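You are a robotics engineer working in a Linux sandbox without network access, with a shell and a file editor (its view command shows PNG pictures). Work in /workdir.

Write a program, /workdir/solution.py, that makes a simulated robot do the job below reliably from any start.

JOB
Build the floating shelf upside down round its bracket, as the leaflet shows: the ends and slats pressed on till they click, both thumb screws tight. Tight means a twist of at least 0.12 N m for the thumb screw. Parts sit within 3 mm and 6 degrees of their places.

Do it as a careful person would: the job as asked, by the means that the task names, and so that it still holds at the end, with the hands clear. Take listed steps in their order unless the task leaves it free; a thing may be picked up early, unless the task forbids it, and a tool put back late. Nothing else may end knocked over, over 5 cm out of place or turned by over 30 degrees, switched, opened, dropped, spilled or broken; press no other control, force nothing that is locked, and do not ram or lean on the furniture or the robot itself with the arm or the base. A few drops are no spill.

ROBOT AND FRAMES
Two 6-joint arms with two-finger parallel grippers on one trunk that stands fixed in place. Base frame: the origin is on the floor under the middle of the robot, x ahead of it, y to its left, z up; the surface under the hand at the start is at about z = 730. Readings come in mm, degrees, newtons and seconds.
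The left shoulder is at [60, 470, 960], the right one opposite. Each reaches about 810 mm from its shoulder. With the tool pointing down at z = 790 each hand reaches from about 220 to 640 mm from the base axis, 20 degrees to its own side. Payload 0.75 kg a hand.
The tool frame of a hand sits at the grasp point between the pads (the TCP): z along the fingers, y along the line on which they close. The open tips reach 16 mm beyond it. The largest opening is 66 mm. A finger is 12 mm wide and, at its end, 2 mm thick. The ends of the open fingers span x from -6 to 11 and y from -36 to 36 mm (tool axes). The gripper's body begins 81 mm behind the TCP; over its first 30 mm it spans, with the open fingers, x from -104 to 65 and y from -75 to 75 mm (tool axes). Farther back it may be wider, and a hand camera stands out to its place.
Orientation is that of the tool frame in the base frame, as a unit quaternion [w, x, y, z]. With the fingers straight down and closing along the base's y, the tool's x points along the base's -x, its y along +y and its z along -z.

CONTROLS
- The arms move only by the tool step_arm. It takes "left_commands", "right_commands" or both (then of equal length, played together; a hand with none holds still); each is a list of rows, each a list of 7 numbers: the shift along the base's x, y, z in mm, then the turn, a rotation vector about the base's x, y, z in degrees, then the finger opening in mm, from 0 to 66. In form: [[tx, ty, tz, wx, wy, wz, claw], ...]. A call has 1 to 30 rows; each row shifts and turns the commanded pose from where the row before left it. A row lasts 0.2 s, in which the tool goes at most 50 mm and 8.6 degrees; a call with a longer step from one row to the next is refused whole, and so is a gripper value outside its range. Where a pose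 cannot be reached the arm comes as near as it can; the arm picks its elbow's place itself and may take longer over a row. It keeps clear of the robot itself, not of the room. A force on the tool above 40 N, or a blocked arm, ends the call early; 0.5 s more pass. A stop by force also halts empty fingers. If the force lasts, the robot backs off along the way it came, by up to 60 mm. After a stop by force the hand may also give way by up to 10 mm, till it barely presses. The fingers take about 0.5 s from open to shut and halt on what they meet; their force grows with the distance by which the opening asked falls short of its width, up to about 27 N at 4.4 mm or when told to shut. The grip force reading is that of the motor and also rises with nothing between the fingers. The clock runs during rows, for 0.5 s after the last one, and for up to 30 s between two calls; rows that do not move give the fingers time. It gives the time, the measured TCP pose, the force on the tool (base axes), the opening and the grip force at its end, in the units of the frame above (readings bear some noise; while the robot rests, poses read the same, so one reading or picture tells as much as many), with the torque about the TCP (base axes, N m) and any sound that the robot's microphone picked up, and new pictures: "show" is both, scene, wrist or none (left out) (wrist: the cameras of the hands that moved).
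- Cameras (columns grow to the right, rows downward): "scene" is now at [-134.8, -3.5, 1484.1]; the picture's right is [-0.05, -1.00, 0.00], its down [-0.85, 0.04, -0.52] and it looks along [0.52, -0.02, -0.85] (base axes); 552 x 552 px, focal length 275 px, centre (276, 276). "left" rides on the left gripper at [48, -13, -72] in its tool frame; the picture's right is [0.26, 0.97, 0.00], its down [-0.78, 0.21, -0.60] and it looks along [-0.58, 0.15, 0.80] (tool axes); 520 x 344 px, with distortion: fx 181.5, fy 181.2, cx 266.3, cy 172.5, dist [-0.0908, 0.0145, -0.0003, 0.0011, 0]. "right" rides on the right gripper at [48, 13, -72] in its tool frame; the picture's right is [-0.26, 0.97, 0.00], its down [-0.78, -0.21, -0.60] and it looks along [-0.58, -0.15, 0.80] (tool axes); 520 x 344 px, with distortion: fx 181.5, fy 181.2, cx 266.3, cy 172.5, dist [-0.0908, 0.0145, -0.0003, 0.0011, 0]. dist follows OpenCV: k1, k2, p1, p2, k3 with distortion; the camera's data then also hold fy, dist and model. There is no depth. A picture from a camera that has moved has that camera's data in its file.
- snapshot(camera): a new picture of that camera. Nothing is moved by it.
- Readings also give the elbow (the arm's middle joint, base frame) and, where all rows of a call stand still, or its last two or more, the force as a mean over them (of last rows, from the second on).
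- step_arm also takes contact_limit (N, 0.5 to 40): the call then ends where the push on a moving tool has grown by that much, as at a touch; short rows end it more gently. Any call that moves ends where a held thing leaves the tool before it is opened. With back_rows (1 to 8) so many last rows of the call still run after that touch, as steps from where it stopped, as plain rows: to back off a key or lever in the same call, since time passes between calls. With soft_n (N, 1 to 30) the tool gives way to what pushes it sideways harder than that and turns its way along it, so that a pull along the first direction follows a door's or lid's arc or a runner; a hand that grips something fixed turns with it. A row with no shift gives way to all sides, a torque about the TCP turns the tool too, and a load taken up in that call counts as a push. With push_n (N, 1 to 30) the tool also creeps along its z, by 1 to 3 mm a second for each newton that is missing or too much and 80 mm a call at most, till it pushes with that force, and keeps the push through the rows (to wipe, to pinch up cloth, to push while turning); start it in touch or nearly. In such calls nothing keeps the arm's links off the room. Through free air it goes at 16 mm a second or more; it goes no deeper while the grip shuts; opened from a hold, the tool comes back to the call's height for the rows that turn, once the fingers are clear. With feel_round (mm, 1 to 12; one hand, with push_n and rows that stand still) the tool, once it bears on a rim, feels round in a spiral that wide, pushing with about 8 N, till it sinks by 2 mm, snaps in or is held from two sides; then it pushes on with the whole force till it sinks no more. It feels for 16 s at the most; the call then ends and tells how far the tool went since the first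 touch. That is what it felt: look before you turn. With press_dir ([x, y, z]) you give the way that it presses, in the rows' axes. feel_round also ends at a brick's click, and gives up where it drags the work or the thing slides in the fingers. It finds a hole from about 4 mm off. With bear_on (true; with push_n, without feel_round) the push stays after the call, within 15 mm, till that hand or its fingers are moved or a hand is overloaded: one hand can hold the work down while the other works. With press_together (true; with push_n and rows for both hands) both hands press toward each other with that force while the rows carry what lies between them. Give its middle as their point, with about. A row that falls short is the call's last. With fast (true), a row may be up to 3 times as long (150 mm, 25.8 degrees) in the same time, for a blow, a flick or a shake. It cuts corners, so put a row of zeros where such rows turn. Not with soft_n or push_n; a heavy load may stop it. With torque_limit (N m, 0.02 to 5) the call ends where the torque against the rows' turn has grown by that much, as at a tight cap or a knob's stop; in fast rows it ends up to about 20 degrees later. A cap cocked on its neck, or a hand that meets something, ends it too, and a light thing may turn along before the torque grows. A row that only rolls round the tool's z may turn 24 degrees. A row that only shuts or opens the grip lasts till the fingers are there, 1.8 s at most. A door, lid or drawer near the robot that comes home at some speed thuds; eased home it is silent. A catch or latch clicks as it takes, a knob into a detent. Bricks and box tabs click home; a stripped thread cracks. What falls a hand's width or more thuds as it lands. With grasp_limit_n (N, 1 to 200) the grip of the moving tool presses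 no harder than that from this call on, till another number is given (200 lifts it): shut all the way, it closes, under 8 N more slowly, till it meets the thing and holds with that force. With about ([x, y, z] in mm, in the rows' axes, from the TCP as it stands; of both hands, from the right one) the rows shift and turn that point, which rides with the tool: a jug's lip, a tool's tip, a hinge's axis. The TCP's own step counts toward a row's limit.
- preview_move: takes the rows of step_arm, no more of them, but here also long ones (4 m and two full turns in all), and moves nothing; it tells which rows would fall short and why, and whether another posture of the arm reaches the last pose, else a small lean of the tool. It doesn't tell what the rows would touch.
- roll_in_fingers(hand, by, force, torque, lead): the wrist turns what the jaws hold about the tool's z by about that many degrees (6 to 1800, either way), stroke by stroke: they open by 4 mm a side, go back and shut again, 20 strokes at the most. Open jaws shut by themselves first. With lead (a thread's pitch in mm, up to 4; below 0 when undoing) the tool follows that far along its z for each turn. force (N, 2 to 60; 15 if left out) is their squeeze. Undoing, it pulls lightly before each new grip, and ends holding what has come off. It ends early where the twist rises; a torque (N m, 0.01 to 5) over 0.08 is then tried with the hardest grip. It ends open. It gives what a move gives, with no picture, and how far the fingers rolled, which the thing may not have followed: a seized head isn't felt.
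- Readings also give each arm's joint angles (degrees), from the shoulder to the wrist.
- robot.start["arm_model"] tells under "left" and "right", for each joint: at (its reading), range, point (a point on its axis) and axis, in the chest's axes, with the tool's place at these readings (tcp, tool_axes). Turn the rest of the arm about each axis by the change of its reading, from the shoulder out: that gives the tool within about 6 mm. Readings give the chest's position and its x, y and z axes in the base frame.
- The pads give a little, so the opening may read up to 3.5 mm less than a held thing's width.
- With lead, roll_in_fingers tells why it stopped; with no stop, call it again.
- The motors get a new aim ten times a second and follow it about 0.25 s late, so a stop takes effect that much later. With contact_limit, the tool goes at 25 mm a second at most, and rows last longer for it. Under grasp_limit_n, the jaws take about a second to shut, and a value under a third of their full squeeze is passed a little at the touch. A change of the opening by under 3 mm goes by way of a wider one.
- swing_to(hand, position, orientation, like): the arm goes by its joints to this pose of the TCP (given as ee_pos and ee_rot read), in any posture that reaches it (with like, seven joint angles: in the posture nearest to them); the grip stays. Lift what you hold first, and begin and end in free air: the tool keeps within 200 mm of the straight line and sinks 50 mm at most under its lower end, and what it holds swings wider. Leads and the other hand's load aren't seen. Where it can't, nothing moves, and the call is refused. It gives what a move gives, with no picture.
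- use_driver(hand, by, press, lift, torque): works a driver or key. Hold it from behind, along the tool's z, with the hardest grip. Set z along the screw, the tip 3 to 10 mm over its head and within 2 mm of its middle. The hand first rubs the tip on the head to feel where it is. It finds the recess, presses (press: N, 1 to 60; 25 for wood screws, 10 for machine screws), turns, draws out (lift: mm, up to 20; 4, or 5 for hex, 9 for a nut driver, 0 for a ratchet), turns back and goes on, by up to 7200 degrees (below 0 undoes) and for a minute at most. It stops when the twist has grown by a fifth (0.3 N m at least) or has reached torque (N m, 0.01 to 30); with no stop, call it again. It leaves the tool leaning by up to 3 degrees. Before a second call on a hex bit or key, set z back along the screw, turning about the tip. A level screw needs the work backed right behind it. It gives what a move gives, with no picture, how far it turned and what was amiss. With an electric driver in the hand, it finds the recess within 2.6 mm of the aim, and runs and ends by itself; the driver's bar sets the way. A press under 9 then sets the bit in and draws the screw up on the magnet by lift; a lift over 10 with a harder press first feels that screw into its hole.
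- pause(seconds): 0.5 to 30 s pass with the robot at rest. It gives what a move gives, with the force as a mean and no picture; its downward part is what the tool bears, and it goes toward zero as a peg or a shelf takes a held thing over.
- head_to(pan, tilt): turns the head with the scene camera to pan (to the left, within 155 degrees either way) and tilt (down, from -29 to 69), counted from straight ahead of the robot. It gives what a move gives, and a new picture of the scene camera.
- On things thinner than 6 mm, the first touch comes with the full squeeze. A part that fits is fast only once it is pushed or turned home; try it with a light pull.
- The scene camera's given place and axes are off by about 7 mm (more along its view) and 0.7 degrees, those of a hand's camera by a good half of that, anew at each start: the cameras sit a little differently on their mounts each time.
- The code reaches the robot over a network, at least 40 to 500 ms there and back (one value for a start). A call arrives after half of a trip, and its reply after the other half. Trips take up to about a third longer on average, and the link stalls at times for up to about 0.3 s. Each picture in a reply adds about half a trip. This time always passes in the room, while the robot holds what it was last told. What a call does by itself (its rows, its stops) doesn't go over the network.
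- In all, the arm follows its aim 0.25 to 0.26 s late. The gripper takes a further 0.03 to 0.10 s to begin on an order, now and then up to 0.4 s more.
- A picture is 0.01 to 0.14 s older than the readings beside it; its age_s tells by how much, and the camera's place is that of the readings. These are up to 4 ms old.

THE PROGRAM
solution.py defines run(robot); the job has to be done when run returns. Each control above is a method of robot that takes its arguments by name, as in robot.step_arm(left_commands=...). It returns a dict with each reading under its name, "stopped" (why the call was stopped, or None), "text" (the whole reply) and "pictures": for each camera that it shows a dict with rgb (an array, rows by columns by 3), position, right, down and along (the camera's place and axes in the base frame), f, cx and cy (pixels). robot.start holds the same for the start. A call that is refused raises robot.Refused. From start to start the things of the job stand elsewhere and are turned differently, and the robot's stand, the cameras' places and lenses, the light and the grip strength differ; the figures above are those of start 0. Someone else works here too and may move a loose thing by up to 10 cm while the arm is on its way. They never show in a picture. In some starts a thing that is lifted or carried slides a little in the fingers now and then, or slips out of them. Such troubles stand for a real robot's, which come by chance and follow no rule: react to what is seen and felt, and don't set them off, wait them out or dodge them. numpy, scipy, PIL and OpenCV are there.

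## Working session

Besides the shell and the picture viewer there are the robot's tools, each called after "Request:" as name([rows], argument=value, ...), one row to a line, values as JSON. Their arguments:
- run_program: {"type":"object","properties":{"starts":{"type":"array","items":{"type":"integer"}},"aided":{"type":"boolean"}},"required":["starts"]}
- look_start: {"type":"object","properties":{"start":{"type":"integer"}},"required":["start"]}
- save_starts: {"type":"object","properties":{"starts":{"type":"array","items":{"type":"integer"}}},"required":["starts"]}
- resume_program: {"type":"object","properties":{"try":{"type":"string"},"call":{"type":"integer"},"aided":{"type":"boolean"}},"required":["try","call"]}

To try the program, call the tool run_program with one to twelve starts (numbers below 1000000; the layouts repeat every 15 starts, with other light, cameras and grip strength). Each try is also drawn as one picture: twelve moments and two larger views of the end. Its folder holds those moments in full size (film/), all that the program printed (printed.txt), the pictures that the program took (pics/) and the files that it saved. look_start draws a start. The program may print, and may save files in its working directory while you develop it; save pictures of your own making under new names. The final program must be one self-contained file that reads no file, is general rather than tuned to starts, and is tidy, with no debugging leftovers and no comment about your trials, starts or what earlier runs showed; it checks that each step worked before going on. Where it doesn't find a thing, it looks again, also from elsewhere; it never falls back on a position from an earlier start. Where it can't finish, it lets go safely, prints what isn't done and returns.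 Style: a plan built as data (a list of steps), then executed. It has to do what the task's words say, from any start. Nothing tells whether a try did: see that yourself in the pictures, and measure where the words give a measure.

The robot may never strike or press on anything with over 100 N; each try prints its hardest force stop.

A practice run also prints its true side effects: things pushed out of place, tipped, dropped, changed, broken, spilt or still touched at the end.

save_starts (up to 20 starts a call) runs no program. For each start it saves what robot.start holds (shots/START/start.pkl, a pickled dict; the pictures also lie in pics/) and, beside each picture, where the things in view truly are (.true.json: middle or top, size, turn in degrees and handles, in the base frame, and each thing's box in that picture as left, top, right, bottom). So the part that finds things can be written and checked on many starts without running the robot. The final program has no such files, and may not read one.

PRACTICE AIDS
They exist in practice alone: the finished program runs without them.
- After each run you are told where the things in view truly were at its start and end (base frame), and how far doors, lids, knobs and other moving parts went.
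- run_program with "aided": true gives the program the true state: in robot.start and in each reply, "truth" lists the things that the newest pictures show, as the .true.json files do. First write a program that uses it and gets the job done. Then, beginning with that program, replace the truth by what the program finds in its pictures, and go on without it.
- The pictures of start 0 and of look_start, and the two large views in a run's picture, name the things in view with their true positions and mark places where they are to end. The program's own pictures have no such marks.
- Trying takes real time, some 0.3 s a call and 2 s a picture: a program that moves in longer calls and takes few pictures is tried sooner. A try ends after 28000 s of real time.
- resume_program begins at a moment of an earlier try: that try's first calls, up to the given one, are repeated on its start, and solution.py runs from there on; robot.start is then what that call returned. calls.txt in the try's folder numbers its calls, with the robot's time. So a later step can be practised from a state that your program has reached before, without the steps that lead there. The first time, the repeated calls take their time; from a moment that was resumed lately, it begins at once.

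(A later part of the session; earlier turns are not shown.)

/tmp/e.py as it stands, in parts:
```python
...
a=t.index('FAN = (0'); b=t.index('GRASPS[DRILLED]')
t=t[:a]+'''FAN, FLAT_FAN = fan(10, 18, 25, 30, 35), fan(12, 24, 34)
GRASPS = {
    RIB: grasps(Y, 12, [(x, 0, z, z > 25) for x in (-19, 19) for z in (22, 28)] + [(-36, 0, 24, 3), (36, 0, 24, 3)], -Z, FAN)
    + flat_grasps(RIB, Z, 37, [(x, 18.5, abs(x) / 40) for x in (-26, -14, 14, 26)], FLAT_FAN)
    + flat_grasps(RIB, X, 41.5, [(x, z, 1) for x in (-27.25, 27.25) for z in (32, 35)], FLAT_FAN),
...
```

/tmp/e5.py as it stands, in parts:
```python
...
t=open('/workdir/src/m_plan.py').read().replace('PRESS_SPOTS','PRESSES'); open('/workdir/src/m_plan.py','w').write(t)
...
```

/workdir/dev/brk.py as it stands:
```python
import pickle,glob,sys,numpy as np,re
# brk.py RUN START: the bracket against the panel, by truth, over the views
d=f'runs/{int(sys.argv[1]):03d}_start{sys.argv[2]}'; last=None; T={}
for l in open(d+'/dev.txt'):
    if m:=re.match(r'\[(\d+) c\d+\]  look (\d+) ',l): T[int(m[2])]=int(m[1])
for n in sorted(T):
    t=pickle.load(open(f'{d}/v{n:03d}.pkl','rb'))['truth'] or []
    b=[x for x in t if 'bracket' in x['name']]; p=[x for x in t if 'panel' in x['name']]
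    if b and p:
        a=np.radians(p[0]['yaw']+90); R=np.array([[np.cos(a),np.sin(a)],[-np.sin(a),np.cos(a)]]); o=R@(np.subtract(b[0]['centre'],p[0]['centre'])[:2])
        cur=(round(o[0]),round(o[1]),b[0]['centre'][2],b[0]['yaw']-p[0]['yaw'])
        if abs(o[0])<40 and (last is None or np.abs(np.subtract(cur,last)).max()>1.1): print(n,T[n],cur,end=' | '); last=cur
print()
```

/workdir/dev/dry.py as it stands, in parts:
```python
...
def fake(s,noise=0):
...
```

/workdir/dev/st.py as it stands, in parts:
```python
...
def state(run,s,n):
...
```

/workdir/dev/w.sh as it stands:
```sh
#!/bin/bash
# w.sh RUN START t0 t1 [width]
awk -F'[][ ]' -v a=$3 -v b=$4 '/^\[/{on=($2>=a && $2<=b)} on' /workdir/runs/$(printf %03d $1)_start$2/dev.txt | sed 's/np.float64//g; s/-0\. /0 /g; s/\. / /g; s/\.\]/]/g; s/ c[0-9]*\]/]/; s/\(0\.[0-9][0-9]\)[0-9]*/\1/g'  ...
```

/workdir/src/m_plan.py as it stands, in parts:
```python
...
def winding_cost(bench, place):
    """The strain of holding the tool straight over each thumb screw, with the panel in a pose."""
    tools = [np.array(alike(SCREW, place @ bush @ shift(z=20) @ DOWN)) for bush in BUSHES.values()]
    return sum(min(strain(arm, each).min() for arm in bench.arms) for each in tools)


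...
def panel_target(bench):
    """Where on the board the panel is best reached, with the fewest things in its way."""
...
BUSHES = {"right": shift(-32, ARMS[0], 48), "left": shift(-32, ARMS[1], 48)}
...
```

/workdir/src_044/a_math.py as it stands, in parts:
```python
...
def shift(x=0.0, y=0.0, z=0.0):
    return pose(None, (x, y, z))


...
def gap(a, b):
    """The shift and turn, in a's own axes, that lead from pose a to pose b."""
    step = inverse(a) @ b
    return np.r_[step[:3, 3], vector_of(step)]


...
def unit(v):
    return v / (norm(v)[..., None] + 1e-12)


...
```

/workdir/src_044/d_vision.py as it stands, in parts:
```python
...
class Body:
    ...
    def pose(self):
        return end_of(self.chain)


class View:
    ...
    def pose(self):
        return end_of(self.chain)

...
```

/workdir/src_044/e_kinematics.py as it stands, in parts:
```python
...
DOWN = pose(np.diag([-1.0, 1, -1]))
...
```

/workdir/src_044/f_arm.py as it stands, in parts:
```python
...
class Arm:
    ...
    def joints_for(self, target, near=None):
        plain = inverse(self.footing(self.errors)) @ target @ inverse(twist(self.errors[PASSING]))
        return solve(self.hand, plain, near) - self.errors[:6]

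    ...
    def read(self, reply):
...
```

```bash
cd /workdir; dev/w.sh 45 2001 905 1130 200 | grep -v "bear\|^\[[0-9]*\] rub"
```

```text
[906]  look 122 r 0.2s [0 -0.2 0.2 0 0 -0] P0.62/177 B0.49/233 panel:0.62/177[-0.4 0.1 0 0 0 0] E[-13.8 2.2 0] t0.0/0 bracket:0.79/127[-0.1 -0.1 -0.2 -0.2 0.2 0.1] E[-14.8 2.9 0.9] t2.4/2
[906] slide -9 [-10.24 1.07 1.14 -0.06 2.36 0.28] b(477,-70,765)y-91t2 p(494,-71,763)y-92t0
[909]  look 123 r 0.3s [0 0.1 0 0 0.1 -0] P0.62/151 B0.54/223 panel:0.62/151[0 0.2 0 0 0 -0.1] E[-13.8 2.4 0] t0.0/0 bracket:0.91/126[0.1 0 0 0.1 0 -0] E[-15.2 3.3 0.8] t2.4/2
[909] slide -3 [-3.54 0.57 0.98 0.16 2.35 0.15] b(483,-71,765)y-91t2 p(494,-71,763)y-92t0
[912]  look 124 r 0.2s [0 -0.1 -0.1 0 0 -0] P0.65/157 B0.52/218 panel:0.65/157[0.3 -0.2 0 0 0 -0.1] E[-13.5 2.2 0] t0.0/0 bracket:0.91/117[0 0 0 0 0 0] E[-14.2 2.6 1.1] t2.5/2
[912] slide 0 [-0.83 0.1 1.32 0.11 2.47 0.31] b(486,-71,765)y-91t2 p(494,-71,763)y-92t0
[914]  look 125 r 0.2s [0 -0.1 0 0 0 0] P0.64/158 B0.53/218 panel:0.64/158[-0.1 0.1 0 0 0 0.1] E[-13.6 2.3 0] t0.0/0 bracket:0.91/118[0 0 0 0.1 0 0] E[-14.8 2.7 1] t2.5/2
[914] slide 0 [-0.36 0.1 1.21 0.16 2.49 0.26] b(487,-71,765)y-91t2 p(494,-71,763)y-92t0
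[922]  look 126 r 0.2s [0 -0.1 -0.6 -0.1 -0.1 0] P0.56/149 B0.53/310 panel:0.56/149[0.3 0.3 0 0 0 0.1] E[-13.3 2.6 0] t0.0/0
[922]  look 127 r 0.3s [0 0 -0.1 -0.1 0 -0] P0.59/146 B0.51/310 bracket:0.89/231[0.6 0.1 -1.2 0.1 2.2 0] E[-15.1 2.8 -0.4] t2.2/0
[922] FINAL bracket [0.59 0.05 -1.21 0.08 2.15 0.02] high 0.87 ((0.88), 231)
[922] STEP slide the panel within reach of both hands
[929]  look 128 r 0.2s [0.2 0.4 0.6 0 -0.2 -0] P0.86/247 B0.63/329 panel:0.86/247[0.1 0.4 0 0 0 0.2] E[-13.7 3 0] t0.0/0
[934]  look 129 r 0.2s [-0.5 -0.2 -1.3 0.1 0.1 0.1] P0.62/209 B0.77/195 panel:0.62/209[0 -0.2 0 0 0 -0.4] E[-13.7 2.8 0] t0.0/0
[938]  look 130 r 0.2s [0.1 0.2 0 -0.1 0 0] P0.66/158 B0.84/138 panel:0.66/158[-0.2 0.2 0 0 0 0.1] E[-13.8 2.9 0] t0.0/0
[944] at panel [1.25 -0.39 0.42 0.1 0.1 -0.11]
[945] width 7.40 33.20
[955]  look 131 r 0.2s [-0.1 0.3 -0.2 0 0 0] P0.72/217 B0.81/144 panel:0.72/217[0.8 -0.3 0 0 0 -0.6] E[-14.6 2 0] t0.0/0
[955] STEP set the plain slat on its dowels
[955] LEG plain slat 2.80 right Stop [6 0 17 0 -162 -0] [504.41 -68.48 781] -91.27
[959]  look 132 r 0.1s [0.8 0.4 0.3 -0.1 0 -0] P0.74/68 B0.60/223 plain slat:0.88/102[0 0.4 0 0 0 0.6] E[-15.4 3.1 0] t0.0/0
[964]  look 133 r 0.1s [-0.6 0.1 0.6 0 -0.1 0.1] P0.83/50 B0.53/172 plain slat:0.79/158[0.4 0.1 0 0 0 -0.1] E[-15 3.2 0] t0.0/0
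[967]  look 134 r 0.1s [-0.2 0 0.3 0 0 0] P0.99/3 B0.56/144 plain slat:0.81/170[0.2 0 0 0 0 -0] E[-14.7 3.2 0] t0.0/0
[976] at plain slat [-0.16 -0.32 0.75 0.04 0.02 -0.05]
[978] width 54.30 32.70
[981]  look 135 r 0.1s [-0.1 0 -0.1 0 0 0] P0.79/59 B0.77/81 plain slat:0.91/172[0.1 0 0.1 0 -0.4 0.2] E[-15.2 2.8 -0.3] t0.5/0
[986]  look 136 r 0.3s [0 0.1 -0.1 -0.2 0.1 0] P0.54/101 B0.61/279 panel:0.54/101[0.9 0 0 0 0 -0.1] E[-13.9 2.3 0] t0.0/0 plain slat:0.79/172[0 -0.1 0 0 0 -0] E[-14.4 2.8 0] t3.2/3
[989]  look 137 r 0.2s [0.2 -0.1 -0.5 -0.1 0 0] P0.74/64 B0.56/255 panel:0.74/64[-0.6 0.2 0 0 0 -0.6] E[-14.5 2.5 0] t0.0/0 plain slat:0.80/173[0 0.2 0.2 0 0.1 -0] E[-14.5 2.9 0.8] t3.6/3
[993]  look 138 r 0.2s [0.2 0 0.1 -0.1 0.1 -0] P0.62/79 B0.53/236 panel:0.62/79[-0.2 0.1 0 0 0 0.1] E[-14.7 2.6 0] t0.0/0 plain slat:0.72/173[0 0.1 0.1 0 0 -0] E[-14.1 2.8 1.1] t3.6/3
[995]  look 139 r 0.3s [0.1 -0.1 0 -0.1 0 -0.1] P0.73/83 B0.55/227 panel:0.73/83[-0.1 0.1 0 0 0 -0] E[-14.8 2.7 0] t0.0/0 plain slat:0.76/170[0 0 0.1 0 0 -0] E[-14.6 2.5 1.4] t3.4/3
[998] hover [0 -0.5 8] [0.25 0.4 8.5]
[1020]  look 140 r 0.3s [0.1 -0.3 -0.4 0 0 0] P0.54/168 B0.53/255 panel:0.54/168[4.7 2.2 0 0 0 -0.1] E[-16 2.7 0] t0.0/0
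[1020]  look 141 r 0.1s [0.4 0 -0.3 0 0 -0] P0.64/167 B0.50/257 plain slat:0.78/166[0.1 -0.9 5.8 0 0.2 -0.1] E[-13.5 2.1 2.8] t0.2/1
[1020] FINAL plain slat [0.1 -0.86 5.79 0.02 0.19 -0.13] high 6.38 ((0.77), 166)
[1020] STEP slide the panel within reach of both hands
[1027]  look 142 r 0.2s [-0.2 0.2 0.3 0.1 0 -0.1] P0.88/158 B0.63/346 panel:0.88/158[0.5 0.1 0 0 0 1] E[-15.2 2.9 0] t0.0/0
[1032]  look 143 r 0.2s [0 -0.1 0.2 0 -0.1 -0] P0.55/143 B0.61/335 panel:0.55/143[-0.8 -0.2 0 0 0 -0.3] E[-16 2.7 0] t0.0/0
[1036]  look 144 r 0.2s [0.2 -0.4 0 -0.1 -0.1 -0.1] P0.52/173 B0.53/153 panel:0.52/173[0 -0.2 0 0 0 -0.1] E[-16 2.5 0] t0.0/0
[1052]  >> step_arm stopped in row 7 (right hand): the force on the tool passed its limit at 41 N (the readings are from after the stop); the commanded pose is now the measured one
[1052] TROUBLE slide the panel within reach of both hands the right arm was stopped: stopped in row 7 (right hand): the force on the tool passed its limit at 41 N (the readings are from after the stop
[1067] STEP make sure of the panel's place
[1074]  look 145 r 0.2s [-0.2 -0.3 -0.3 -0.1 -0.2 0.2] P0.66/164 B0.55/298 
[1078]  look 146 r 0.1s [0 0.5 0 -0.1 -0.1 0.2] P0.69/166 B0.71/307 
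[1082]  look 147 r 0.1s [-0.2 0.3 -1.1 0 0.1 -0] P0.50/128 B0.84/224 
[1082] confirm [0.25 0.26 0.33 0.34 0.33 0.61 0.62 0.62 0.27 0.32 0.27 0.24 0.25]
[1082] STEP slide the panel within reach of both hands
[1093]  look 148 r 0.2s [0.2 0.3 0.2 0.1 0.1 -0.1] P0.90/164 B0.63/345 panel:0.90/164[-0.6 0.5 0 0 0 0.3] E[-15.3 3.5 0] t0.0/0
[1098]  look 149 r 0.2s [0 0.3 -1.2 -0.1 0.1 0.1] P0.69/180 B0.57/207 panel:0.69/180[0.6 -0.3 0 0 0 -0.3] E[-14.7 3.2 0] t0.0/0
[1102]  look 150 r 0.2s [0 0.3 0.4 0 0 0.1] P0.67/196 B0.46/178 panel:0.67/196[-0.4 0 0 0 0 -0.1] E[-15.1 3.2 0] t0.0/0
[1106]  >> step_arm heard: snap
[1115]  >> step_arm stopped in row 7 (right hand): the force on the tool passed its limit at 40 N (the readings are from after the stop); the commanded pose is now the measured one
[1115] TROUBLE slide the panel within reach of both hands the right arm was stopped: stopped in row 7 (right hand): the force on the tool passed its limit at 40 N (the readings are from after the stop
[1130] STEP make sure of the panel's place
```

```bash
cd /workdir; sed -i 's/>1.1): print/>0.6): print/; s/cur=(round(o\[0\]),round(o\[1\])/cur=(round(float(o[0]),1),round(o[1])/' dev/brk.py; python dev/brk.py 45 2003; grep "STEP\|TROUBLE\|heard" runs/045_start2003/dev.txt | awk -F'[][ ]' '$2>900' | cut -c1-150; python dev/brk.py 43 37;  grep "STEP\|TROUBLE\|heard" runs/043_start37/dev.txt | awk -F'[][ ]' '$2>600' | cut -c1-150
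```

```text
151 906 (-33.0, -1, 766.0, 0.0) | 152 908 (-26.0, -1, 766.0, 1.0) | 153 911 (-18.0, -1, 766.0, 1.0) | 154 913 (-11.0, -1, 765.0, 1.0) | 155 915 (-8.0, -1, 765.0, 1.0) | 156 917 (-7.0, -1, 765.0, 1.0) | 158 920 (-8.0, -1, 765.0, 0.0) | 159 927 (-8.0, -1, 764.0, 1.0) | 172 1002 (-8.0, -1, 764.0, 0.0) | 177 1054 (-8.0, -1, 764.0, 1.0) | 183 1113 (-8.0, -1, 764.0, 2.0) | 186 1144 (-7.0, -2, 764.0, 1.0) | 210 1300 (-9.0, 0, 764.0, 2.0) | 222 1396 (-10.0, 0, 764.0, 2.0) | 230 1443 (-10.0, 0, 764.0, 0.0) | 239 1490 (-10.0, -1, 764.0, 0.0) | 251 1557 (-11.0, 1, 764.0, -1.0) | 254 1579 (-11.0, 0, 764.0, 0.0) | 263 1632 (-11.0, -1, 764.0, 0.0) | 283 1738 (-11.0, 0, 764.0, 0.0) | 285 1753 (-10.0, -1, 764.0, 0.0) | 287 1765 (-11.0, -1, 764.0, 0.0) | 291 1805 (-10.0, -1, 764.0, 0.0) | 295 1831 (-11.0, -1, 764.0, 0.0) | 302 1866 (-10.0, -1, 764.0, 0.0) | 309 1909 (-11.0, -1, 764.0, 0.0) | 311 1926 (-10.0, 0, 764.0, 0.0) | 315 1963 (-10.0, 0, 764.0, 1.0) | 317 1978 (-10.0, -1, 764.0, 0.0) | 319 1997 (-9.0, -1, 764.0, 0.0) | 321 2012 (-10.0, -1, 764.0, 0.0) | 
[927 c558] STEP set the plain slat on its dowels
[977 c591] STEP press the plain slat till it clicks
[1144 c684] TROUBLE press the plain slat till it clicks the plain slat did not click 
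[1151 c689] STEP make sure of the panel's place
[1164 c696] STEP set the plain slat on its dowels
[1191 c711] TROUBLE set the plain slat on its dowels the fingers missed the plain slat 
[1198 c716] STEP make sure of the panel's place
[1214 c723] STEP set the plain slat on its dowels
[1240 c737] TROUBLE set the plain slat on its dowels the fingers missed the plain slat 
[1247 c742] STEP make sure of the panel's place
[1259 c748] STEP set the plain slat on its dowels
[1289 c764] TROUBLE set the plain slat on its dowels the fingers missed the plain slat 
[1296 c769] STEP make sure of the panel's place
[1309 c775] STEP make sure of the panel's place
[1331 c782] STEP find the parts
[1349 c788] STEP slide the panel within reach of both hands
[1443 c832] STEP set the plain slat on its dowels
[1490 c865] STEP press the plain slat till it clicks
[1502 c871]  >> step_arm heard: snap
[1507 c875] STEP set the drilled slat on its dowels
[1557 c910] STEP press the drilled slat till it clicks
[1574 c916]  >> step_arm heard: snap
[1579 c920] STEP put the right thumb screw in
[1690 c991] STEP tighten the right thumb screw
[1822 c1060] STEP put the left thumb screw in
[1875 c1096] STEP tighten the left thumb screw
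193 1575 (-33.0, 1, 766.0, 0.0) | 194 1579 (-26.0, 0, 766.0, 0.0) | 195 1582 (-18.1, 1, 766.0, 0.0) | 196 1585 (-11.0, 0, 765.0, 0.0) | 197 1588 (-7.0, 1, 765.0, 0.0) | 198 1597 (-6.0, 1, 764.0, 0.0) | 207 1662 (-7.0, 1, 764.0, 0.0) | 233 1848 (-6.0, 1, 764.0, 0.0) | 237 1873 (-7.0, 1, 764.0, 0.0) | 247 1941 (-8.0, 1, 764.0, 0.0) | 265 2080 (-9.0, 1, 764.0, -1.0) | 273 2143 (-9.1, 2, 764.0, -1.0) | 284 2244 (-10.0, 1, 764.0, -2.0) | 295 2330 (-9.0, 1, 764.0, -2.0) | 296 2342 (-10.1, 2, 764.0, -1.0) | 301 2370 (-10.0, 1, 764.0, -2.0) | 306 2409 (-9.0, 1, 764.0, -2.0) | 312 2438 (-9.0, 1, 764.0, -1.0) | 314 2456 (-9.0, 1, 764.0, -2.0) | 316 2470 (-9.0, 1, 764.0, -1.0) | 320 2505 (-8.0, 1, 764.0, -1.0) | 324 2539 (-8.0, 0, 764.0, -1.0) | 328 2581 (-8.0, 1, 764.0, -1.0) | 336 2635 (-8.0, 0, 764.0, -1.0) | 337 2647 (-8.0, 1, 764.0, -1.0) | 343 2679 (-8.0, 0, 764.0, -1.0) | 345 2693 (-7.0, 1, 764.0, -1.0) | 347 2711 (-9.0, 1, 764.0, 0.0) | 349 2732 (-8.0, 1, 764.0, -1.0) | 351 2755 (-9.0, 1, 764.0, -1.0) | 353 2778 (-10.0, 0, 764.0, -1.0) | 355 2794 (-10.0, 1, 764.0, -1.0) | 359 2810 (-9.0, 1, 764.0, 0.0) | 
[667 c296] STEP set the spar across the ribs
[746 c335] STEP set the right end on its dowels
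[874 c389]  >> step_arm heard: snap
[884 c396] STEP set the left end on its dowels
[937 c420]  >> step_arm heard: snap
[947 c427] STEP slide the bracket through the spar
[1423 c714] TROUBLE slide the bracket through the spar the bracket's arms did not go through the windows 
[1461 c735] STEP slide the panel within reach of both hands
[1496 c752] STEP slide the bracket through the spar
[1597 c813] STEP set the plain slat on its dowels
[1662 c845] TROUBLE set the plain slat on its dowels the plain slat is not seen in its place 
[1675 c850] STEP find the parts
[1752 c886] TROUBLE find the parts not found: plain slat 
[1778 c891] STEP find the parts
[1798 c900] STEP set the plain slat on its dowels
[1848 c913] TROUBLE set the plain slat on its dowels the plain slat has shifted in the fingers 
[1880 c933] STEP set the plain slat on its dowels
[1941 c968] TROUBLE set the plain slat on its dowels the plain slat is not seen in its place 
[1954 c973] STEP find the parts
[1972 c981] STEP slide the panel within reach of both hands
[2080 c1024] STEP set the plain slat on its dowels
[2143 c1056] STEP press the plain slat till it clicks
[2168 c1065]  >> step_arm heard: snap
[2174 c1069] STEP set the drilled slat on its dowels
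[2244 c1104] STEP press the drilled slat till it clicks
[2267 c1113]  >> step_arm heard: snap
[2273 c1117] STEP put the right thumb screw in
[2409 c1187] STEP tighten the right thumb screw
[2565 c1260] STEP put the left thumb screw in
[2647 c1300] STEP tighten the left thumb screw
```

```bash
cd /workdir; export OMP_NUM_THREADS=1 OPENBLAS_NUM_THREADS=1; cat src/e_kinematics.py | head -30; cat src/i2_looking.py; cat dev/dry.py | head -70; grep -c "STEP slide the panel" runs/04[345]*/dev.txt | tr '\n' ' '
```

```text
# ---------------------------------------------------------------- the arms' geometry

SIDES = {"left": 1, "right": -1}
UPPER_ARM, FOREARM, HAND = np.array([59.7, 0, 300.0]), 300.0, 199.7
EASY_LOW, EASY_HIGH = np.array([-120, -60, 33, -150, 14, -165]), np.array([120, 66, 160, 150, 119, 165])
DOWN = pose(np.diag([-1.0, 1, -1]))


def shoulder(hand):
    return np.array([60.0, 470.0 * SIDES[hand], 960.0])


def skeleton(hand, joints):
    """A point on each joint's axis, those axes, and the tool's pose."""
    axes, frames, frame = [], [], np.eye(3)
    for axis, angle in zip((Z, Y, Y, Z, Y, Z), joints):
        frame = frame @ rotation_of(axis * angle)
        axes.append(frame @ axis)
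        frames.append(frame)
    base = shoulder(hand)
    elbow = base + frames[1] @ UPPER_ARM
    wrist = elbow + frames[2][:, 2] * FOREARM
    return np.array([base, base, elbow, wrist, wrist, wrist]), np.array(axes), pose(frame, wrist + frame[:, 2] * HAND)


def forward(hand, joints):
    return skeleton(hand, joints)[2]


def solve(hand, tool, near=None):
# ---------------------------------------------------------------- where to look from

STATIONS = [*itertools.product((-170, 160), (-300, -90, 140, 340), [20]), *((-10, y, 20) for y in range(-390, 420, 200))]


def look_from(bench, arm, point, dislike, distance=200.0, slope=50.0, ahead=48.0):
    """Takes a hand to where its camera sees a point, and tells whether the arm reaches any such place.

    Dislike gives a cost for each level direction of view. The line of sight falls at about that slope,
    and lies that many degrees ahead of the fingers. It is longer than that distance only if it must be.
    """
    azimuths, slopes, longer = np.array(list(itertools.product(range(0, 360, 15), range(40, 100, 10), (0, 50)))).T
    tools = np.array([turn(Z, a) @ turn(Y, s + ahead - 90) @ DOWN for a, s in zip(azimuths, slopes)])
    sights = arm.mount.value[:3, 3] + np.outer(distance + longer, rotation_of(-ahead * Y) @ Z)
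    tools[:, :3, 3] = point - np.einsum("nij,nj->ni", tools[:, :3, :3], sights)
    directions = np.c_[np.cos(np.radians(azimuths)), np.sin(np.radians(azimuths)), 0 * azimuths]
    costs = (0.3 * strain(arm, tools) + dislike(directions) + ((slopes - slope) / 25) ** 2 + longer / 8
             + np.nan_to_num(norm(arm.joints_for(tools) - arm.joints)) / 200)
    for k in np.argsort(costs)[:np.isfinite(costs).sum()]:
        points = carry(tools[k], OPEN_HAND)
        if room(bench, points) > 20 and points[:, 2].min() > BOARD_Z + 55:
            park(bench, arm.other)
            arm.opening = FULL_OPENING
            travel(bench, arm, tools[k], 15)
            return True
    return False


def not_along(direction):
    """Dislikes looking along a direction."""
    return lambda directions: 4 * (directions @ direction) ** 2


def toward(direction):
    """Likes looking in a direction."""
    return lambda directions: -3 * directions @ direction


def arm_near(bench, point):
    return bench.left if point[1] > 0 else bench.right


def find_board(bench):
    """Finds the board and the panel with the head's camera, which is turned elsewhere if it fails."""
    board, panel = bench.board, bench.panel
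    board.found = False
    for arm in bench.arms:
        park(bench, arm)
        arm.pin_command()
    if panel.found:
        bench.left.call("head_to", pan=bench.random.uniform(-20, 20), tilt=bench.random.uniform(50, 65))
    picture = bench.robot.snapshot(camera="scene")["pictures"]["scene"]
    view = View(picture, [Link(camera_reading(picture))], [])
    chart = Chart([view], (150, 900, -800, 800), 4)
    anywhere = np.ones(chart.grid.shape[:2], bool)
    panel.put(chart.matches(PANEL, shift(z=BOARD_Z), range(0, 360, 2), anywhere, 1)[0][1])
    under = (abs(chart.grid - panel.pose[:2, 3]) < (150, 250)).all(-1)
    board.put(chart.matches(STOCKED, shift(z=BOARD_Z), range(-25, 26), under, 1)[0][1])
    view.bodies = [Body(STOCKED, board.chain), panel]
    Fit([view], None, {body.link: (4, 4, 0, 0, 0, 1) for body in (board, panel)}).seek().refine()
    say('scene', board.pose[:3, 3], heading(board.pose), panel.pose[:3, 3], agreement([view], panel))
    if agreement([view], panel)[0] < 0.5:
        raise Trouble("the head's camera does not show the panel")


def calibrate(bench, arm):
    """Has a hand find its camera's place, and then its own from three pictures of the panel."""
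    side, shots, board, panel = SIDES[arm.hand], [], bench.board, bench.panel
    for way, aside in ((-side * Y, 60), (unit(X - side * Y), 130), (X, 60)):
        point = carry(panel.pose, (-40, aside * side, 0)) + bench.random.uniform(-15, 15, 3)
        if look_from(bench, arm, point, toward(way), 250, 60, 30):
            if not shots:
                bench.calibrate_camera(arm)
            shots.append((arm.joints, arm.link, bench.view(arm)))
    before = board.link.value, panel.link.value
    for order in itertools.permutations(shots):
        arm.forget()
        board.link.value, panel.link.value = before
        for arm.joints, arm.link, view in order:
            arm.link.value = arm.true_pose(arm.joints)
            bench.look(arm, {board: board.level_spread(3, 0.7)}, view)
        arm.read(arm.reply)
        if min((agreement([view], panel)[0] for *_, view in shots), default=0) > 0.55:
            return
    raise Trouble(f"the {arm.hand} hand's pictures do not fit the panel")


def get_bearings(bench):
    """Finds the board and the panel, and how wrong each arm's readings are."""
    find_board(bench)
    for arm in bench.arms:
        calibrate(bench, arm)
    bench.block.put(bench.board.pose @ BLOCK_PLACE)
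    bench.surveyed = True


def overview(bench):
    """Pictures from above the whole board, never twice from the same places."""
    views, stations = [], carry(bench.board.pose, STATIONS + bench.random.uniform(-20, 20, np.shape(STATIONS)))
    for arm in sorted(bench.arms, key=lambda arm: abs(arm.pose[1, 3])):
        points = [point for point in stations if arm_near(bench, point) is arm]
        while points:
            point = points.pop(np.argmin(norm(points - arm.pose[:3, 3])))
            if look_from(bench, arm, point, not_along(Y), 260, 75, 15):
                views.append(bench.look(arm))
    bench.block.put(bench.board.pose @ BLOCK_PLACE)
    Fit(views, [bench.block], {bench.block.link: bench.block.level_spread(3, 1)}).seek().refine()
    say('block', gap(bench.board.pose @ BLOCK_PLACE, bench.block.pose), agreement(views, bench.block))
    return views


def close_ups(bench, point, distance, arm=None):
    """Pictures of a point from three sides."""
    arm, ways = arm or arm_near(bench, point), ring(0, 0, 0, 1, 3) @ rotation_of(Z * bench.random.uniform(0, 120))
    return [bench.look(arm) for way in ways if look_from(bench, arm, point, toward(way), distance, 55, 27)]


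def confirm_panel(bench, arm=None):
    """Looks the panel over after a knock. A push along its length hardly shows, so such pushes are tried out."""
    panel, shape, bench.knocked = bench.panel, assembly(bench), False
    views = close_ups(bench, panel.middle, 260, arm)
    for view in views:
        view.bodies = [body for body in view.bodies if panel.link not in body.chain]
    trials = [Part(panel.name, shape, panel.pose @ shift(y=y)) for y in range(-120, 121, 20)]
    scores = [try_out(views, trial, (6, 2)) - norm((trial.pose - panel.pose)[:3, 3]) / 1500 for trial in trials] if views else []
    say('confirm', np.round(scores, 2))
    if max(scores, default=1) < 0.35:
        panel.lose()
        raise Trouble("the panel is not where it was")
    if scores:
        panel.put(trials[np.argmax(scores)].pose)


def search(bench, views, area):
    """Takes up the missing parts that some views show, after a closer look where they leave a doubt."""
    for name, point in find_parts(bench, views, area) if views else ():
        if bench.missing(name) and all(norm(part.middle - point) > 20 for part in bench.loose(name)):
            views = close_ups(bench, point, 180 if name == "thumb screw" else 230)
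            if views and name == "thumb screw":
                find_screw(bench, views, point)
            elif views:
                find_parts(bench, views, around(point, 220))


def find_missing(bench):
    """Looks for each missing part round the place where it was last seen, and then all over the bench."""
    for part in bench.missing():
        if not part.found and part.seen_before:
            point = np.r_[part.middle[:2], BOARD_Z + 15]
            search(bench, close_ups(bench, point, 270), around(point, 260))
    if bench.missing():
        search(bench, overview(bench), surveyed_area(bench))
    bench.searches = bench.searches + 1 if bench.missing() else 0
    if bench.missing():
        raise Trouble("not found: " + ", ".join(part.name for part in bench.missing()))
exec(open('/workdir/dev/lib.py').read())
import json
def tru(*a): return ''
def true_part_pose(x):
    n=x['name']; c=np.array(x['centre'],float); nm,sh=[(a,b) for a,b,_ in KIT if a in n][0]
    R=turn(Z,x['yaw']+(90 if sh in (RIB,END,PANEL,BRACKET) else 0))
    if x['tilt']:
        if sh is SCREW: R=turn(Z,TILTWAY(c))@turn(Y,x['tilt'])
        elif sh is BRACKET: R=R@turn(Y,x['tilt'])
        elif sh is RIB: R=turn(Z,-90)@turn(X,90)
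        else: R=R@turn(X,90)
    return nm,shift(*c)@R@shift(*-(sh.low+sh.high)/2)
def fake(s,noise=0):
    f=glob.glob(f'shots/{s}/**/*scene*.true.json',recursive=True)
    th=json.load(open(f[0])); th=th if isinstance(th,list) else th.get('things',th)
    st=pickle.load(open(f'shots/{s}/start.pkl','rb'))
    class R: start=st
    b=Bench(R); bd=[x for x in th if 'board' in x['name']][0]; b.board.put(shift(*bd['centre'][:2],739)@turn(Z,bd['yaw']+90))
    b.block.put(b.board.pose@BLOCK_PLACE)
    global TILTWAY
    TILTWAY=lambda c: 180 if c[0]-bd["centre"][0]>170 else 270
    for x in th:
        if any(a in x['name'] for a,*_ in KIT):
            nm,P=true_part_pose(x); b.missing(nm)[0].put(P)
    b.surveyed=True; return b
LEGS=[]
def set_out(bench,leg):
    part=leg.start.part; x=''
    if isinstance(leg.start,Passing):
        _,given,place=leg.start.ways[bench.arms.index(leg.arm),GRASPS[part.shape].index(leg.grasp)]
        x='PASS'; say(leg.arm.other.joints_for(place@given.pose),leg.arm.joints_for(place@leg.grasp.pose),hands_apart(given.pose,given.width,leg.grasp.pose,leg.grasp.width+16))
    LEGS.append('%s%s:%s%.0f'%(x,part.name[0],leg.arm.hand[0].upper(),leg.cost)); leg.arm.held=part
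def put_down(bench,arm,place):
    LEGS[-1]+='>(%d,%d)'%tuple(carry(inverse(bench.board.pose),place[:3,3])[:2]); arm.held.put(place); arm.held=None
real_confirm=confirm_panel
def confirm_panel(bench,arm=None): bench.knocked=False
def drag(bench,t):
    leg=best_leg(Stop(bench,bench.panel,bench.panel.pose),Stop(bench,bench.panel,t,lift=80)); LEGS.append('DRAG%d:%.0f'%(round(gap(bench.board.pose,t)[1]),leg.cost)); bench.panel.put(t)
if __name__=='__main__':
  for s in [int(a) for a in sys.argv[1:] if a[0]!='-']:
    b=fake(s); t=time.process_time(); LEGS.clear()
    try:
        while (step:=next_step(b)):
            if step.act is fit:
                arm,seat=fetch(b,step.name,step.seat,step.lift); p=arm.held; arm.held=None; p.put(b.panel.pose@seat@shift(z=-20*(p.shape is SCREW)),b.panel); p.seat=step.seat; p.fast=True
            else: step.act(b,step)
    except Trouble as e: LEGS.append('TROUBLE '+str(e))
    print(s,'%.0fs'%(time.process_time()-t),*LEGS,flush=True)
runs/043_start19/dev.txt:0 runs/043_start37/dev.txt:3 runs/043_start38/dev.txt:0 runs/043_start41/dev.txt:1 runs/043_start43/dev.txt:1 runs/043_start45/dev.txt:0 runs/043_start46/dev.txt:1 runs/043_start47/dev.txt:2 runs/043_start48/dev.txt:1 runs/043_start50/dev.txt:1 runs/043_start51/dev.txt:0 runs/043_start55/dev.txt:1 runs/044_start1002/dev.txt:1 runs/044_start1008/dev.txt:1 runs/044_start1014/dev.txt:1 runs/044_start19/dev.txt:1 runs/044_start38/dev.txt:1 runs/044_start43/dev.txt:1 runs/044_start45/dev.txt:1 runs/044_start51/dev.txt:1 runs/044_start56/dev.txt:1 runs/044_start59/dev.txt:1 runs/044_start61/dev.txt:1 runs/045_start2001/dev.txt:4 runs/045_start2002/dev.txt:1 runs/045_start2003/dev.txt:2 runs/045_start2008/dev.txt:1 runs/045_start61/dev.txt:1 runs/045_start62/dev.txt:1 runs/045_start63/dev.txt:1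 runs/045_start65/dev.txt:1 runs/045_start69/dev.txt:1 runs/045_start70/dev.txt:1 runs/045_start72/dev.txt:1 
```

```bash
cd /workdir; export OMP_NUM_THREADS=1 OPENBLAS_NUM_THREADS=1; cat > dev/y3.py <<'E'
exec(open('/workdir/dev/st.py').read())
for s in (0,1,2,6,8,9,12):
    b=fake(s); t=panel_target(b); m=[]
    for d in (X,-Y,Y,unit(X+Y),unit(X-Y)):
        m.append(next((k for k in range(0,80,2) if winding_cost(b,shift(*d*k)@t)==np.inf),99))
    print(s,t[:2,3],gap(b.board.pose,t)[:2],round(winding_cost(b,t),1),m)
for n in (127,131,141,147):
    b=state(45,2001,n); print(n,gap(b.board.pose,b.panel.pose),winding_cost(b,b.panel.pose),[[a.joints_for(b.panel.pose@bush@shift(z=20)@DOWN).round() for a in b.arms] for bush in BUSHES.values()])
E
timeout 550 python dev/y3.py; grep -h "targets\|LEG panel" runs/045_start2001/dev.txt
```

```text
0 [441. -45.] [16.  5.] 0.1 [99, 99, 99, 99, 60]
1 [441.  20.] [ 16. -30.] 0.0 [99, 99, 99, 78, 99]
2 [491. -30.] [ 16. -30.] 0.7 [48, 50, 99, 76, 36]
6 [491. -65.] [16. 35.] 2.3 [16, 14, 99, 99, 12]
8 [ 491. -180.] [ 16. -30.] 1.0 [40, 99, 40, 30, 99]
9 [441. -65.] [16. 35.] 0.5 [66, 99, 99, 99, 44]
12 [491. -45.] [16.  5.] 1.2 [36, 34, 99, 99, 26]
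127 [17.68 28.4   0.    0.    0.   -1.43] 3.5196175622193118 [[array([-58.,  nan,  nan,  nan,  nan,  nan]), array([37., 39., 81., -2., 61., 35.])], [array([-46.,  64.,  33.,  -1.,  84., -43.]), array([52., nan, nan, nan, nan, nan])]]
131 [17.87 28.86  0.    0.    0.   -0.86] 3.3954955766665726 [[array([-58.,  nan,  nan,  nan,  nan,  nan]), array([36., 39., 81., -2., 60., 34.])], [array([-46.,  63.,  34.,  -1.,  84., -44.]), array([52., nan, nan, nan, nan, nan])]]
141 [22.79 31.65  0.    0.    0.   -1.  ] inf [[array([-57.,  nan,  nan,  nan,  nan,  nan]), array([36., 41., 78., -2., 62., 34.])], [array([-45.,  64.,  32.,  -1.,  85., -43.]), array([52., nan, nan, nan, nan, nan])]]
147 [23.78 31.77  0.    0.    0.   -0.17] 3.623787276406346 [[array([-57.,  nan,  nan,  nan,  nan,  nan]), array([36., 41., 78., -2., 62., 33.])], [array([-45.,  64.,  33.,  -1.,  85., -44.]), array([52., nan, nan, nan, nan, nan])]]
[149 c71] targets [inf inf inf inf inf inf inf inf inf inf inf 15.7 15.1 16.2 15.9 15.6 15.4 15.3 15.5]
```

```bash
cd /workdir; export OMP_NUM_THREADS=1 OPENBLAS_NUM_THREADS=1; cat src/d_vision.py | sed -n 60,245p
```

```text
        return unit(np.c_[flat, np.ones(len(flat))]) @ self.pose[:3, :3].T

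    def sees(self, points, own=None, border=3):
        """Whether each point is in the picture with no body in front of it."""
        camera = self.pose
        local = carry(inverse(camera), points)
        pixels = self.project(local)
        seen = (local[:, 2] > 12) & (pixels > border).all(1) & (pixels < self.size - 1 - border).all(1)
        for body in self.bodies:
            if seen.any():
                back = inverse(body.pose)
                grow = -0.1 if body is own else body.grow
                seen[seen] = ~body.shape.hides(carry(back, camera[:3, 3]), carry(back, points[seen]), grow)
        return seen

    def profiles(self, pixels, normals, reach):
        """How strongly an edge runs across each normal, at each pixel's distance along it."""
        along_x, along_y, scale = self.slopes
        offsets = np.arange(-reach, reach + 1, dtype=np.float32)
        line = (pixels[:, None] + normals[:, None] * offsets[:, None]).astype(np.float32)
        tangent = (normals[:, None, ::-1] * (-1, 1)).astype(np.float32)
        grids = [line + tangent * side for side in (-1.5, 0, 1.5)]
        gx = sum(cv2.remap(along_x, grid, None, cv2.INTER_LINEAR) for grid in grids) / 3
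        gy = sum(cv2.remap(along_y, grid, None, cv2.INTER_LINEAR) for grid in grids) / 3
        nx, ny = normals[:, None, :1], normals[:, None, 1:]
        across, along = norm(gx * nx + gy * ny), norm(gy * nx - gx * ny)
        return np.maximum(across - 0.7 * along, 0), cv2.remap(scale, line, None, cv2.INTER_LINEAR)


class Marks:
    """The points on a body's edges that a view should show, and the edges found near them."""

    def __init__(self, view, body, reach, spacing=MARK_SPACING):
        self.view, self.body = view, body
        place, camera = body.pose, view.pose
        points, steps, owners = body.shape.marks(carry(inverse(place), camera[:3, 3]))
        relative = inverse(camera) @ place
        ends = [view.project(carry(relative, points + steps * side)) for side in (-0.5, 0.5)]
        run = ends[1] - ends[0]
        keep = np.diff(np.floor(np.cumsum(np.minimum(norm(run), spacing)) / spacing + 1e-6), prepend=0) > 0
        keep[keep] = view.sees(carry(place, points[keep]), body)
        self.points, self.count, self.reach = points[keep], int(keep.sum()), reach
        if not self.count:
            return
        # The marks of one edge err together, so a long edge counts for little more than a short one.
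        self.weights = 1 / (1 + np.bincount(owners[keep])[owners[keep]] * spacing / EDGE_WORTH)
        self.pixels = view.project(carry(relative, self.points))
        self.normals = unit(run[keep][:, ::-1] * (-1, 1))
        power, scale = view.profiles(self.pixels, self.normals, reach + 1)
        before, middle, after = power[:, :-2], power[:, 1:-1], power[:, 2:]
        peak = (middle > before) & (middle >= after)
        self.offsets = np.arange(-reach, reach + 1) + peak * (after - before) / (
            2 * np.maximum(2 * middle - before - after, 1e-6))
        contrast = (middle * scale[:, 1:-1]) ** 2
        self.strength = peak * contrast / (contrast + 0.045 ** 2)

    def linearise(self, columns):
        """Each mark's shift along its normal so far, and its rate for each free link."""
        camera = self.view.pose
        world = carry(self.body.pose, self.points)
        local = carry(inverse(camera), world)
        here = self.view.project(local)
        slope = np.stack([((self.view.project(local + 0.01 * axis) - here) * self.normals).sum(1)
                          for axis in (X, Y, Z)], 1) * 100 @ camera[:3, :3].T
        rates = np.zeros((self.count, 6 * len(columns)))
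        for chain, sign in ((self.body.chain, 1), (self.view.chain, -1)):
            frame = np.eye(4)
            for link in chain:
                frame = frame @ link.value
                if link in columns:
                    pull = slope @ frame[:3, :3]
                    lever = np.radians(np.cross(carry(inverse(frame), world), pull))
                    rates[:, 6 * columns[link]:6 * columns[link] + 6] += sign * np.c_[pull, lever]
        return ((here - self.pixels) * self.normals).sum(1), rates

    def match(self, position, blur):
        """The miss to the likeliest edge for each mark, and the trust in it."""
        misses = self.offsets - position[:, None]
        weights = self.strength * np.exp(-0.5 * (misses / blur) ** 2)
        rows, best = np.arange(self.count), weights.argmax(1)
        return misses[rows, best], weights[rows, best] / (weights.sum(1) + 0.3)


def gather(views, bodies, reach, spacing=MARK_SPACING):
    found = [Marks(view, body, reach, spacing) for view in views for body in view.bodies
             if bodies is None or body in bodies]
    return [marks for marks in found if marks.count]


def agreement(views, *bodies):
    """The share of some bodies' visible edge marks that lie on edges, and their number."""
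    found = gather(views, bodies, 2)
    hits = sum((marks.strength * np.exp(-0.5 * (marks.offsets / 1.2) ** 4)).max(1) @ marks.weights for marks in found)
    return hits / (sum(marks.weights.sum() for marks in found) + 1e-9), sum(marks.count for marks in found)


def as_matrix(spread):
    """A spread is six standard deviations, or a matrix whose columns are the likely steps."""
    spread = np.array(spread, float)
    return spread if spread.ndim == 2 else np.diag(spread)[:, spread > 0]


def seen_from(frame, spread):
    """A spread that is given in the axes of a frame, in those of the frame's parent."""
    axes = frame[:3, :3]
    lever = np.radians(np.cross(frame[:3, 3], axes.T).T)
    return np.block([[axes, lever], [np.zeros((3, 3)), axes]]) @ as_matrix(spread)


class Fit:
    """Moves the links of spreads (link: its spread) to where the bodies' edges fit the views."""

    def __init__(self, views, bodies, spreads):
        self.views, self.bodies = views, bodies
        self.columns = {link: k for k, link in enumerate(spreads)}
        self.priors = {link: link.value for link in spreads}
        self.scale = block_diag(*map(as_matrix, spreads.values()))
        self.guess = np.zeros(self.scale.shape[1])
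        self.covariance = np.eye(len(self.guess))

    def adopt(self, guess):
        self.guess = guess
        for link, step in zip(self.columns, (self.scale @ guess).reshape(-1, 6)):
            link.value = self.priors[link] @ twist(step)

    def undo(self):
        self.adopt(np.zeros(len(self.guess)))

    def doubt(self, link):
        """The covariance that is left for a link."""
        scale = self.scale[6 * self.columns[link]:][:6]
        return scale @ self.covariance @ scale.T

    def seek(self, links=None, bodies=None, rounds=7, tries=1200):
        """A random search that narrows down from round to round, for some links by some bodies."""
        bodies = bodies or self.bodies
        found = gather(self.views, bodies, 1, 6)
        if not found:
            return self
        chosen = np.repeat([link in (links or self.columns) for link in self.columns], 6)
        chosen = np.eye(len(self.guess))[:, self.scale[chosen].any(0)]
        rates = np.concatenate([marks.linearise(self.columns)[1] for marks in found]) @ self.scale @ chosen
        reach = int(np.clip(3 * np.percentile(norm(rates), 80), 4, 45))
        peaks = np.zeros((len(rates), 4 * reach + 5), np.float32)
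        row = 0
        for marks in gather(self.views, bodies, reach, 6):
            cells = np.round(2 * (marks.offsets + reach + 1)).astype(int)
            np.add.at(peaks, (row + np.arange(marks.count)[:, None], cells), marks.strength)
            row += marks.count
        keep = np.unique(np.linspace(0, len(rates) - 1, 500).astype(int))
        rates, peaks = rates[keep].astype(np.float32), peaks[keep]
        weights = np.concatenate([marks.weights for marks in found]).astype(np.float32)
        total, weights = weights.sum(), weights[keep] / weights[keep].sum()
        starts, free = np.arange(len(peaks)) * peaks.shape[1], chosen.shape[1]
        random = np.random.default_rng(0)
        guesses = np.r_[np.zeros((1, free)), random.normal(size=(3 * tries, free)) * 1.2]
        for blur in np.geomspace(max(reach / 9, 1.2), 0.9, rounds):
            kernel = cv2.getGaussianKernel(2 * int(6 * blur) + 1, 2 * blur).astype(np.float32)
            field = cv2.filter2D(peaks, -1, kernel.T / kernel.max(), borderType=cv2.BORDER_CONSTANT)
            field = field / (1 + 0.5 * field)
            field -= 0.6 * cv2.blur(field, (int(16 * blur) | 1, 1))
            cells = (2 * (guesses.astype(np.float32) @ rates.T + reach + 1) + 0.5).astype(int)
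            scores = field.ravel()[cells.clip(0, peaks.shape[1] - 1) + starts] @ weights
            elite = guesses[np.argsort(((guesses + self.guess @ chosen) ** 2).sum(1) / (3 * total) - scores)[:tries // 20]]
            spread = np.linalg.inv(rates.T * weights @ rates / (0.6 * blur) ** 2 + 4 * np.eye(free))
            steps = random.normal(size=(tries, free)) @ np.linalg.cholesky(spread).T
            guesses = np.r_[elite, elite[(random.random(tries) ** 2 * len(elite)).astype(int)] + steps]
        self.adopt(self.guess + chosen @ elite[0])
        return self

    def refine(self, blurs=(1.3, 0.8)):
        """Least squares on the edges nearest the marks."""
        for blur in blurs:
            found = gather(self.views, self.bodies, int(2.5 * blur + 1.5))
            for _ in range(3):
                normal, pull = np.eye(len(self.guess)), -self.guess
                for marks in found:
                    position, rates = marks.linearise(self.columns)
                    rates = rates @ self.scale
                    miss, trust = marks.match(position, blur)
                    trust = 2 * trust * marks.weights / max(blur, 0.8) ** 2
                    normal += rates.T @ (rates * trust[:, None])
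                    pull += rates.T @ (miss * trust)
                self.adopt(self.guess + np.linalg.solve(normal, pull))
        self.covariance = np.linalg.inv(normal)
        return self
```

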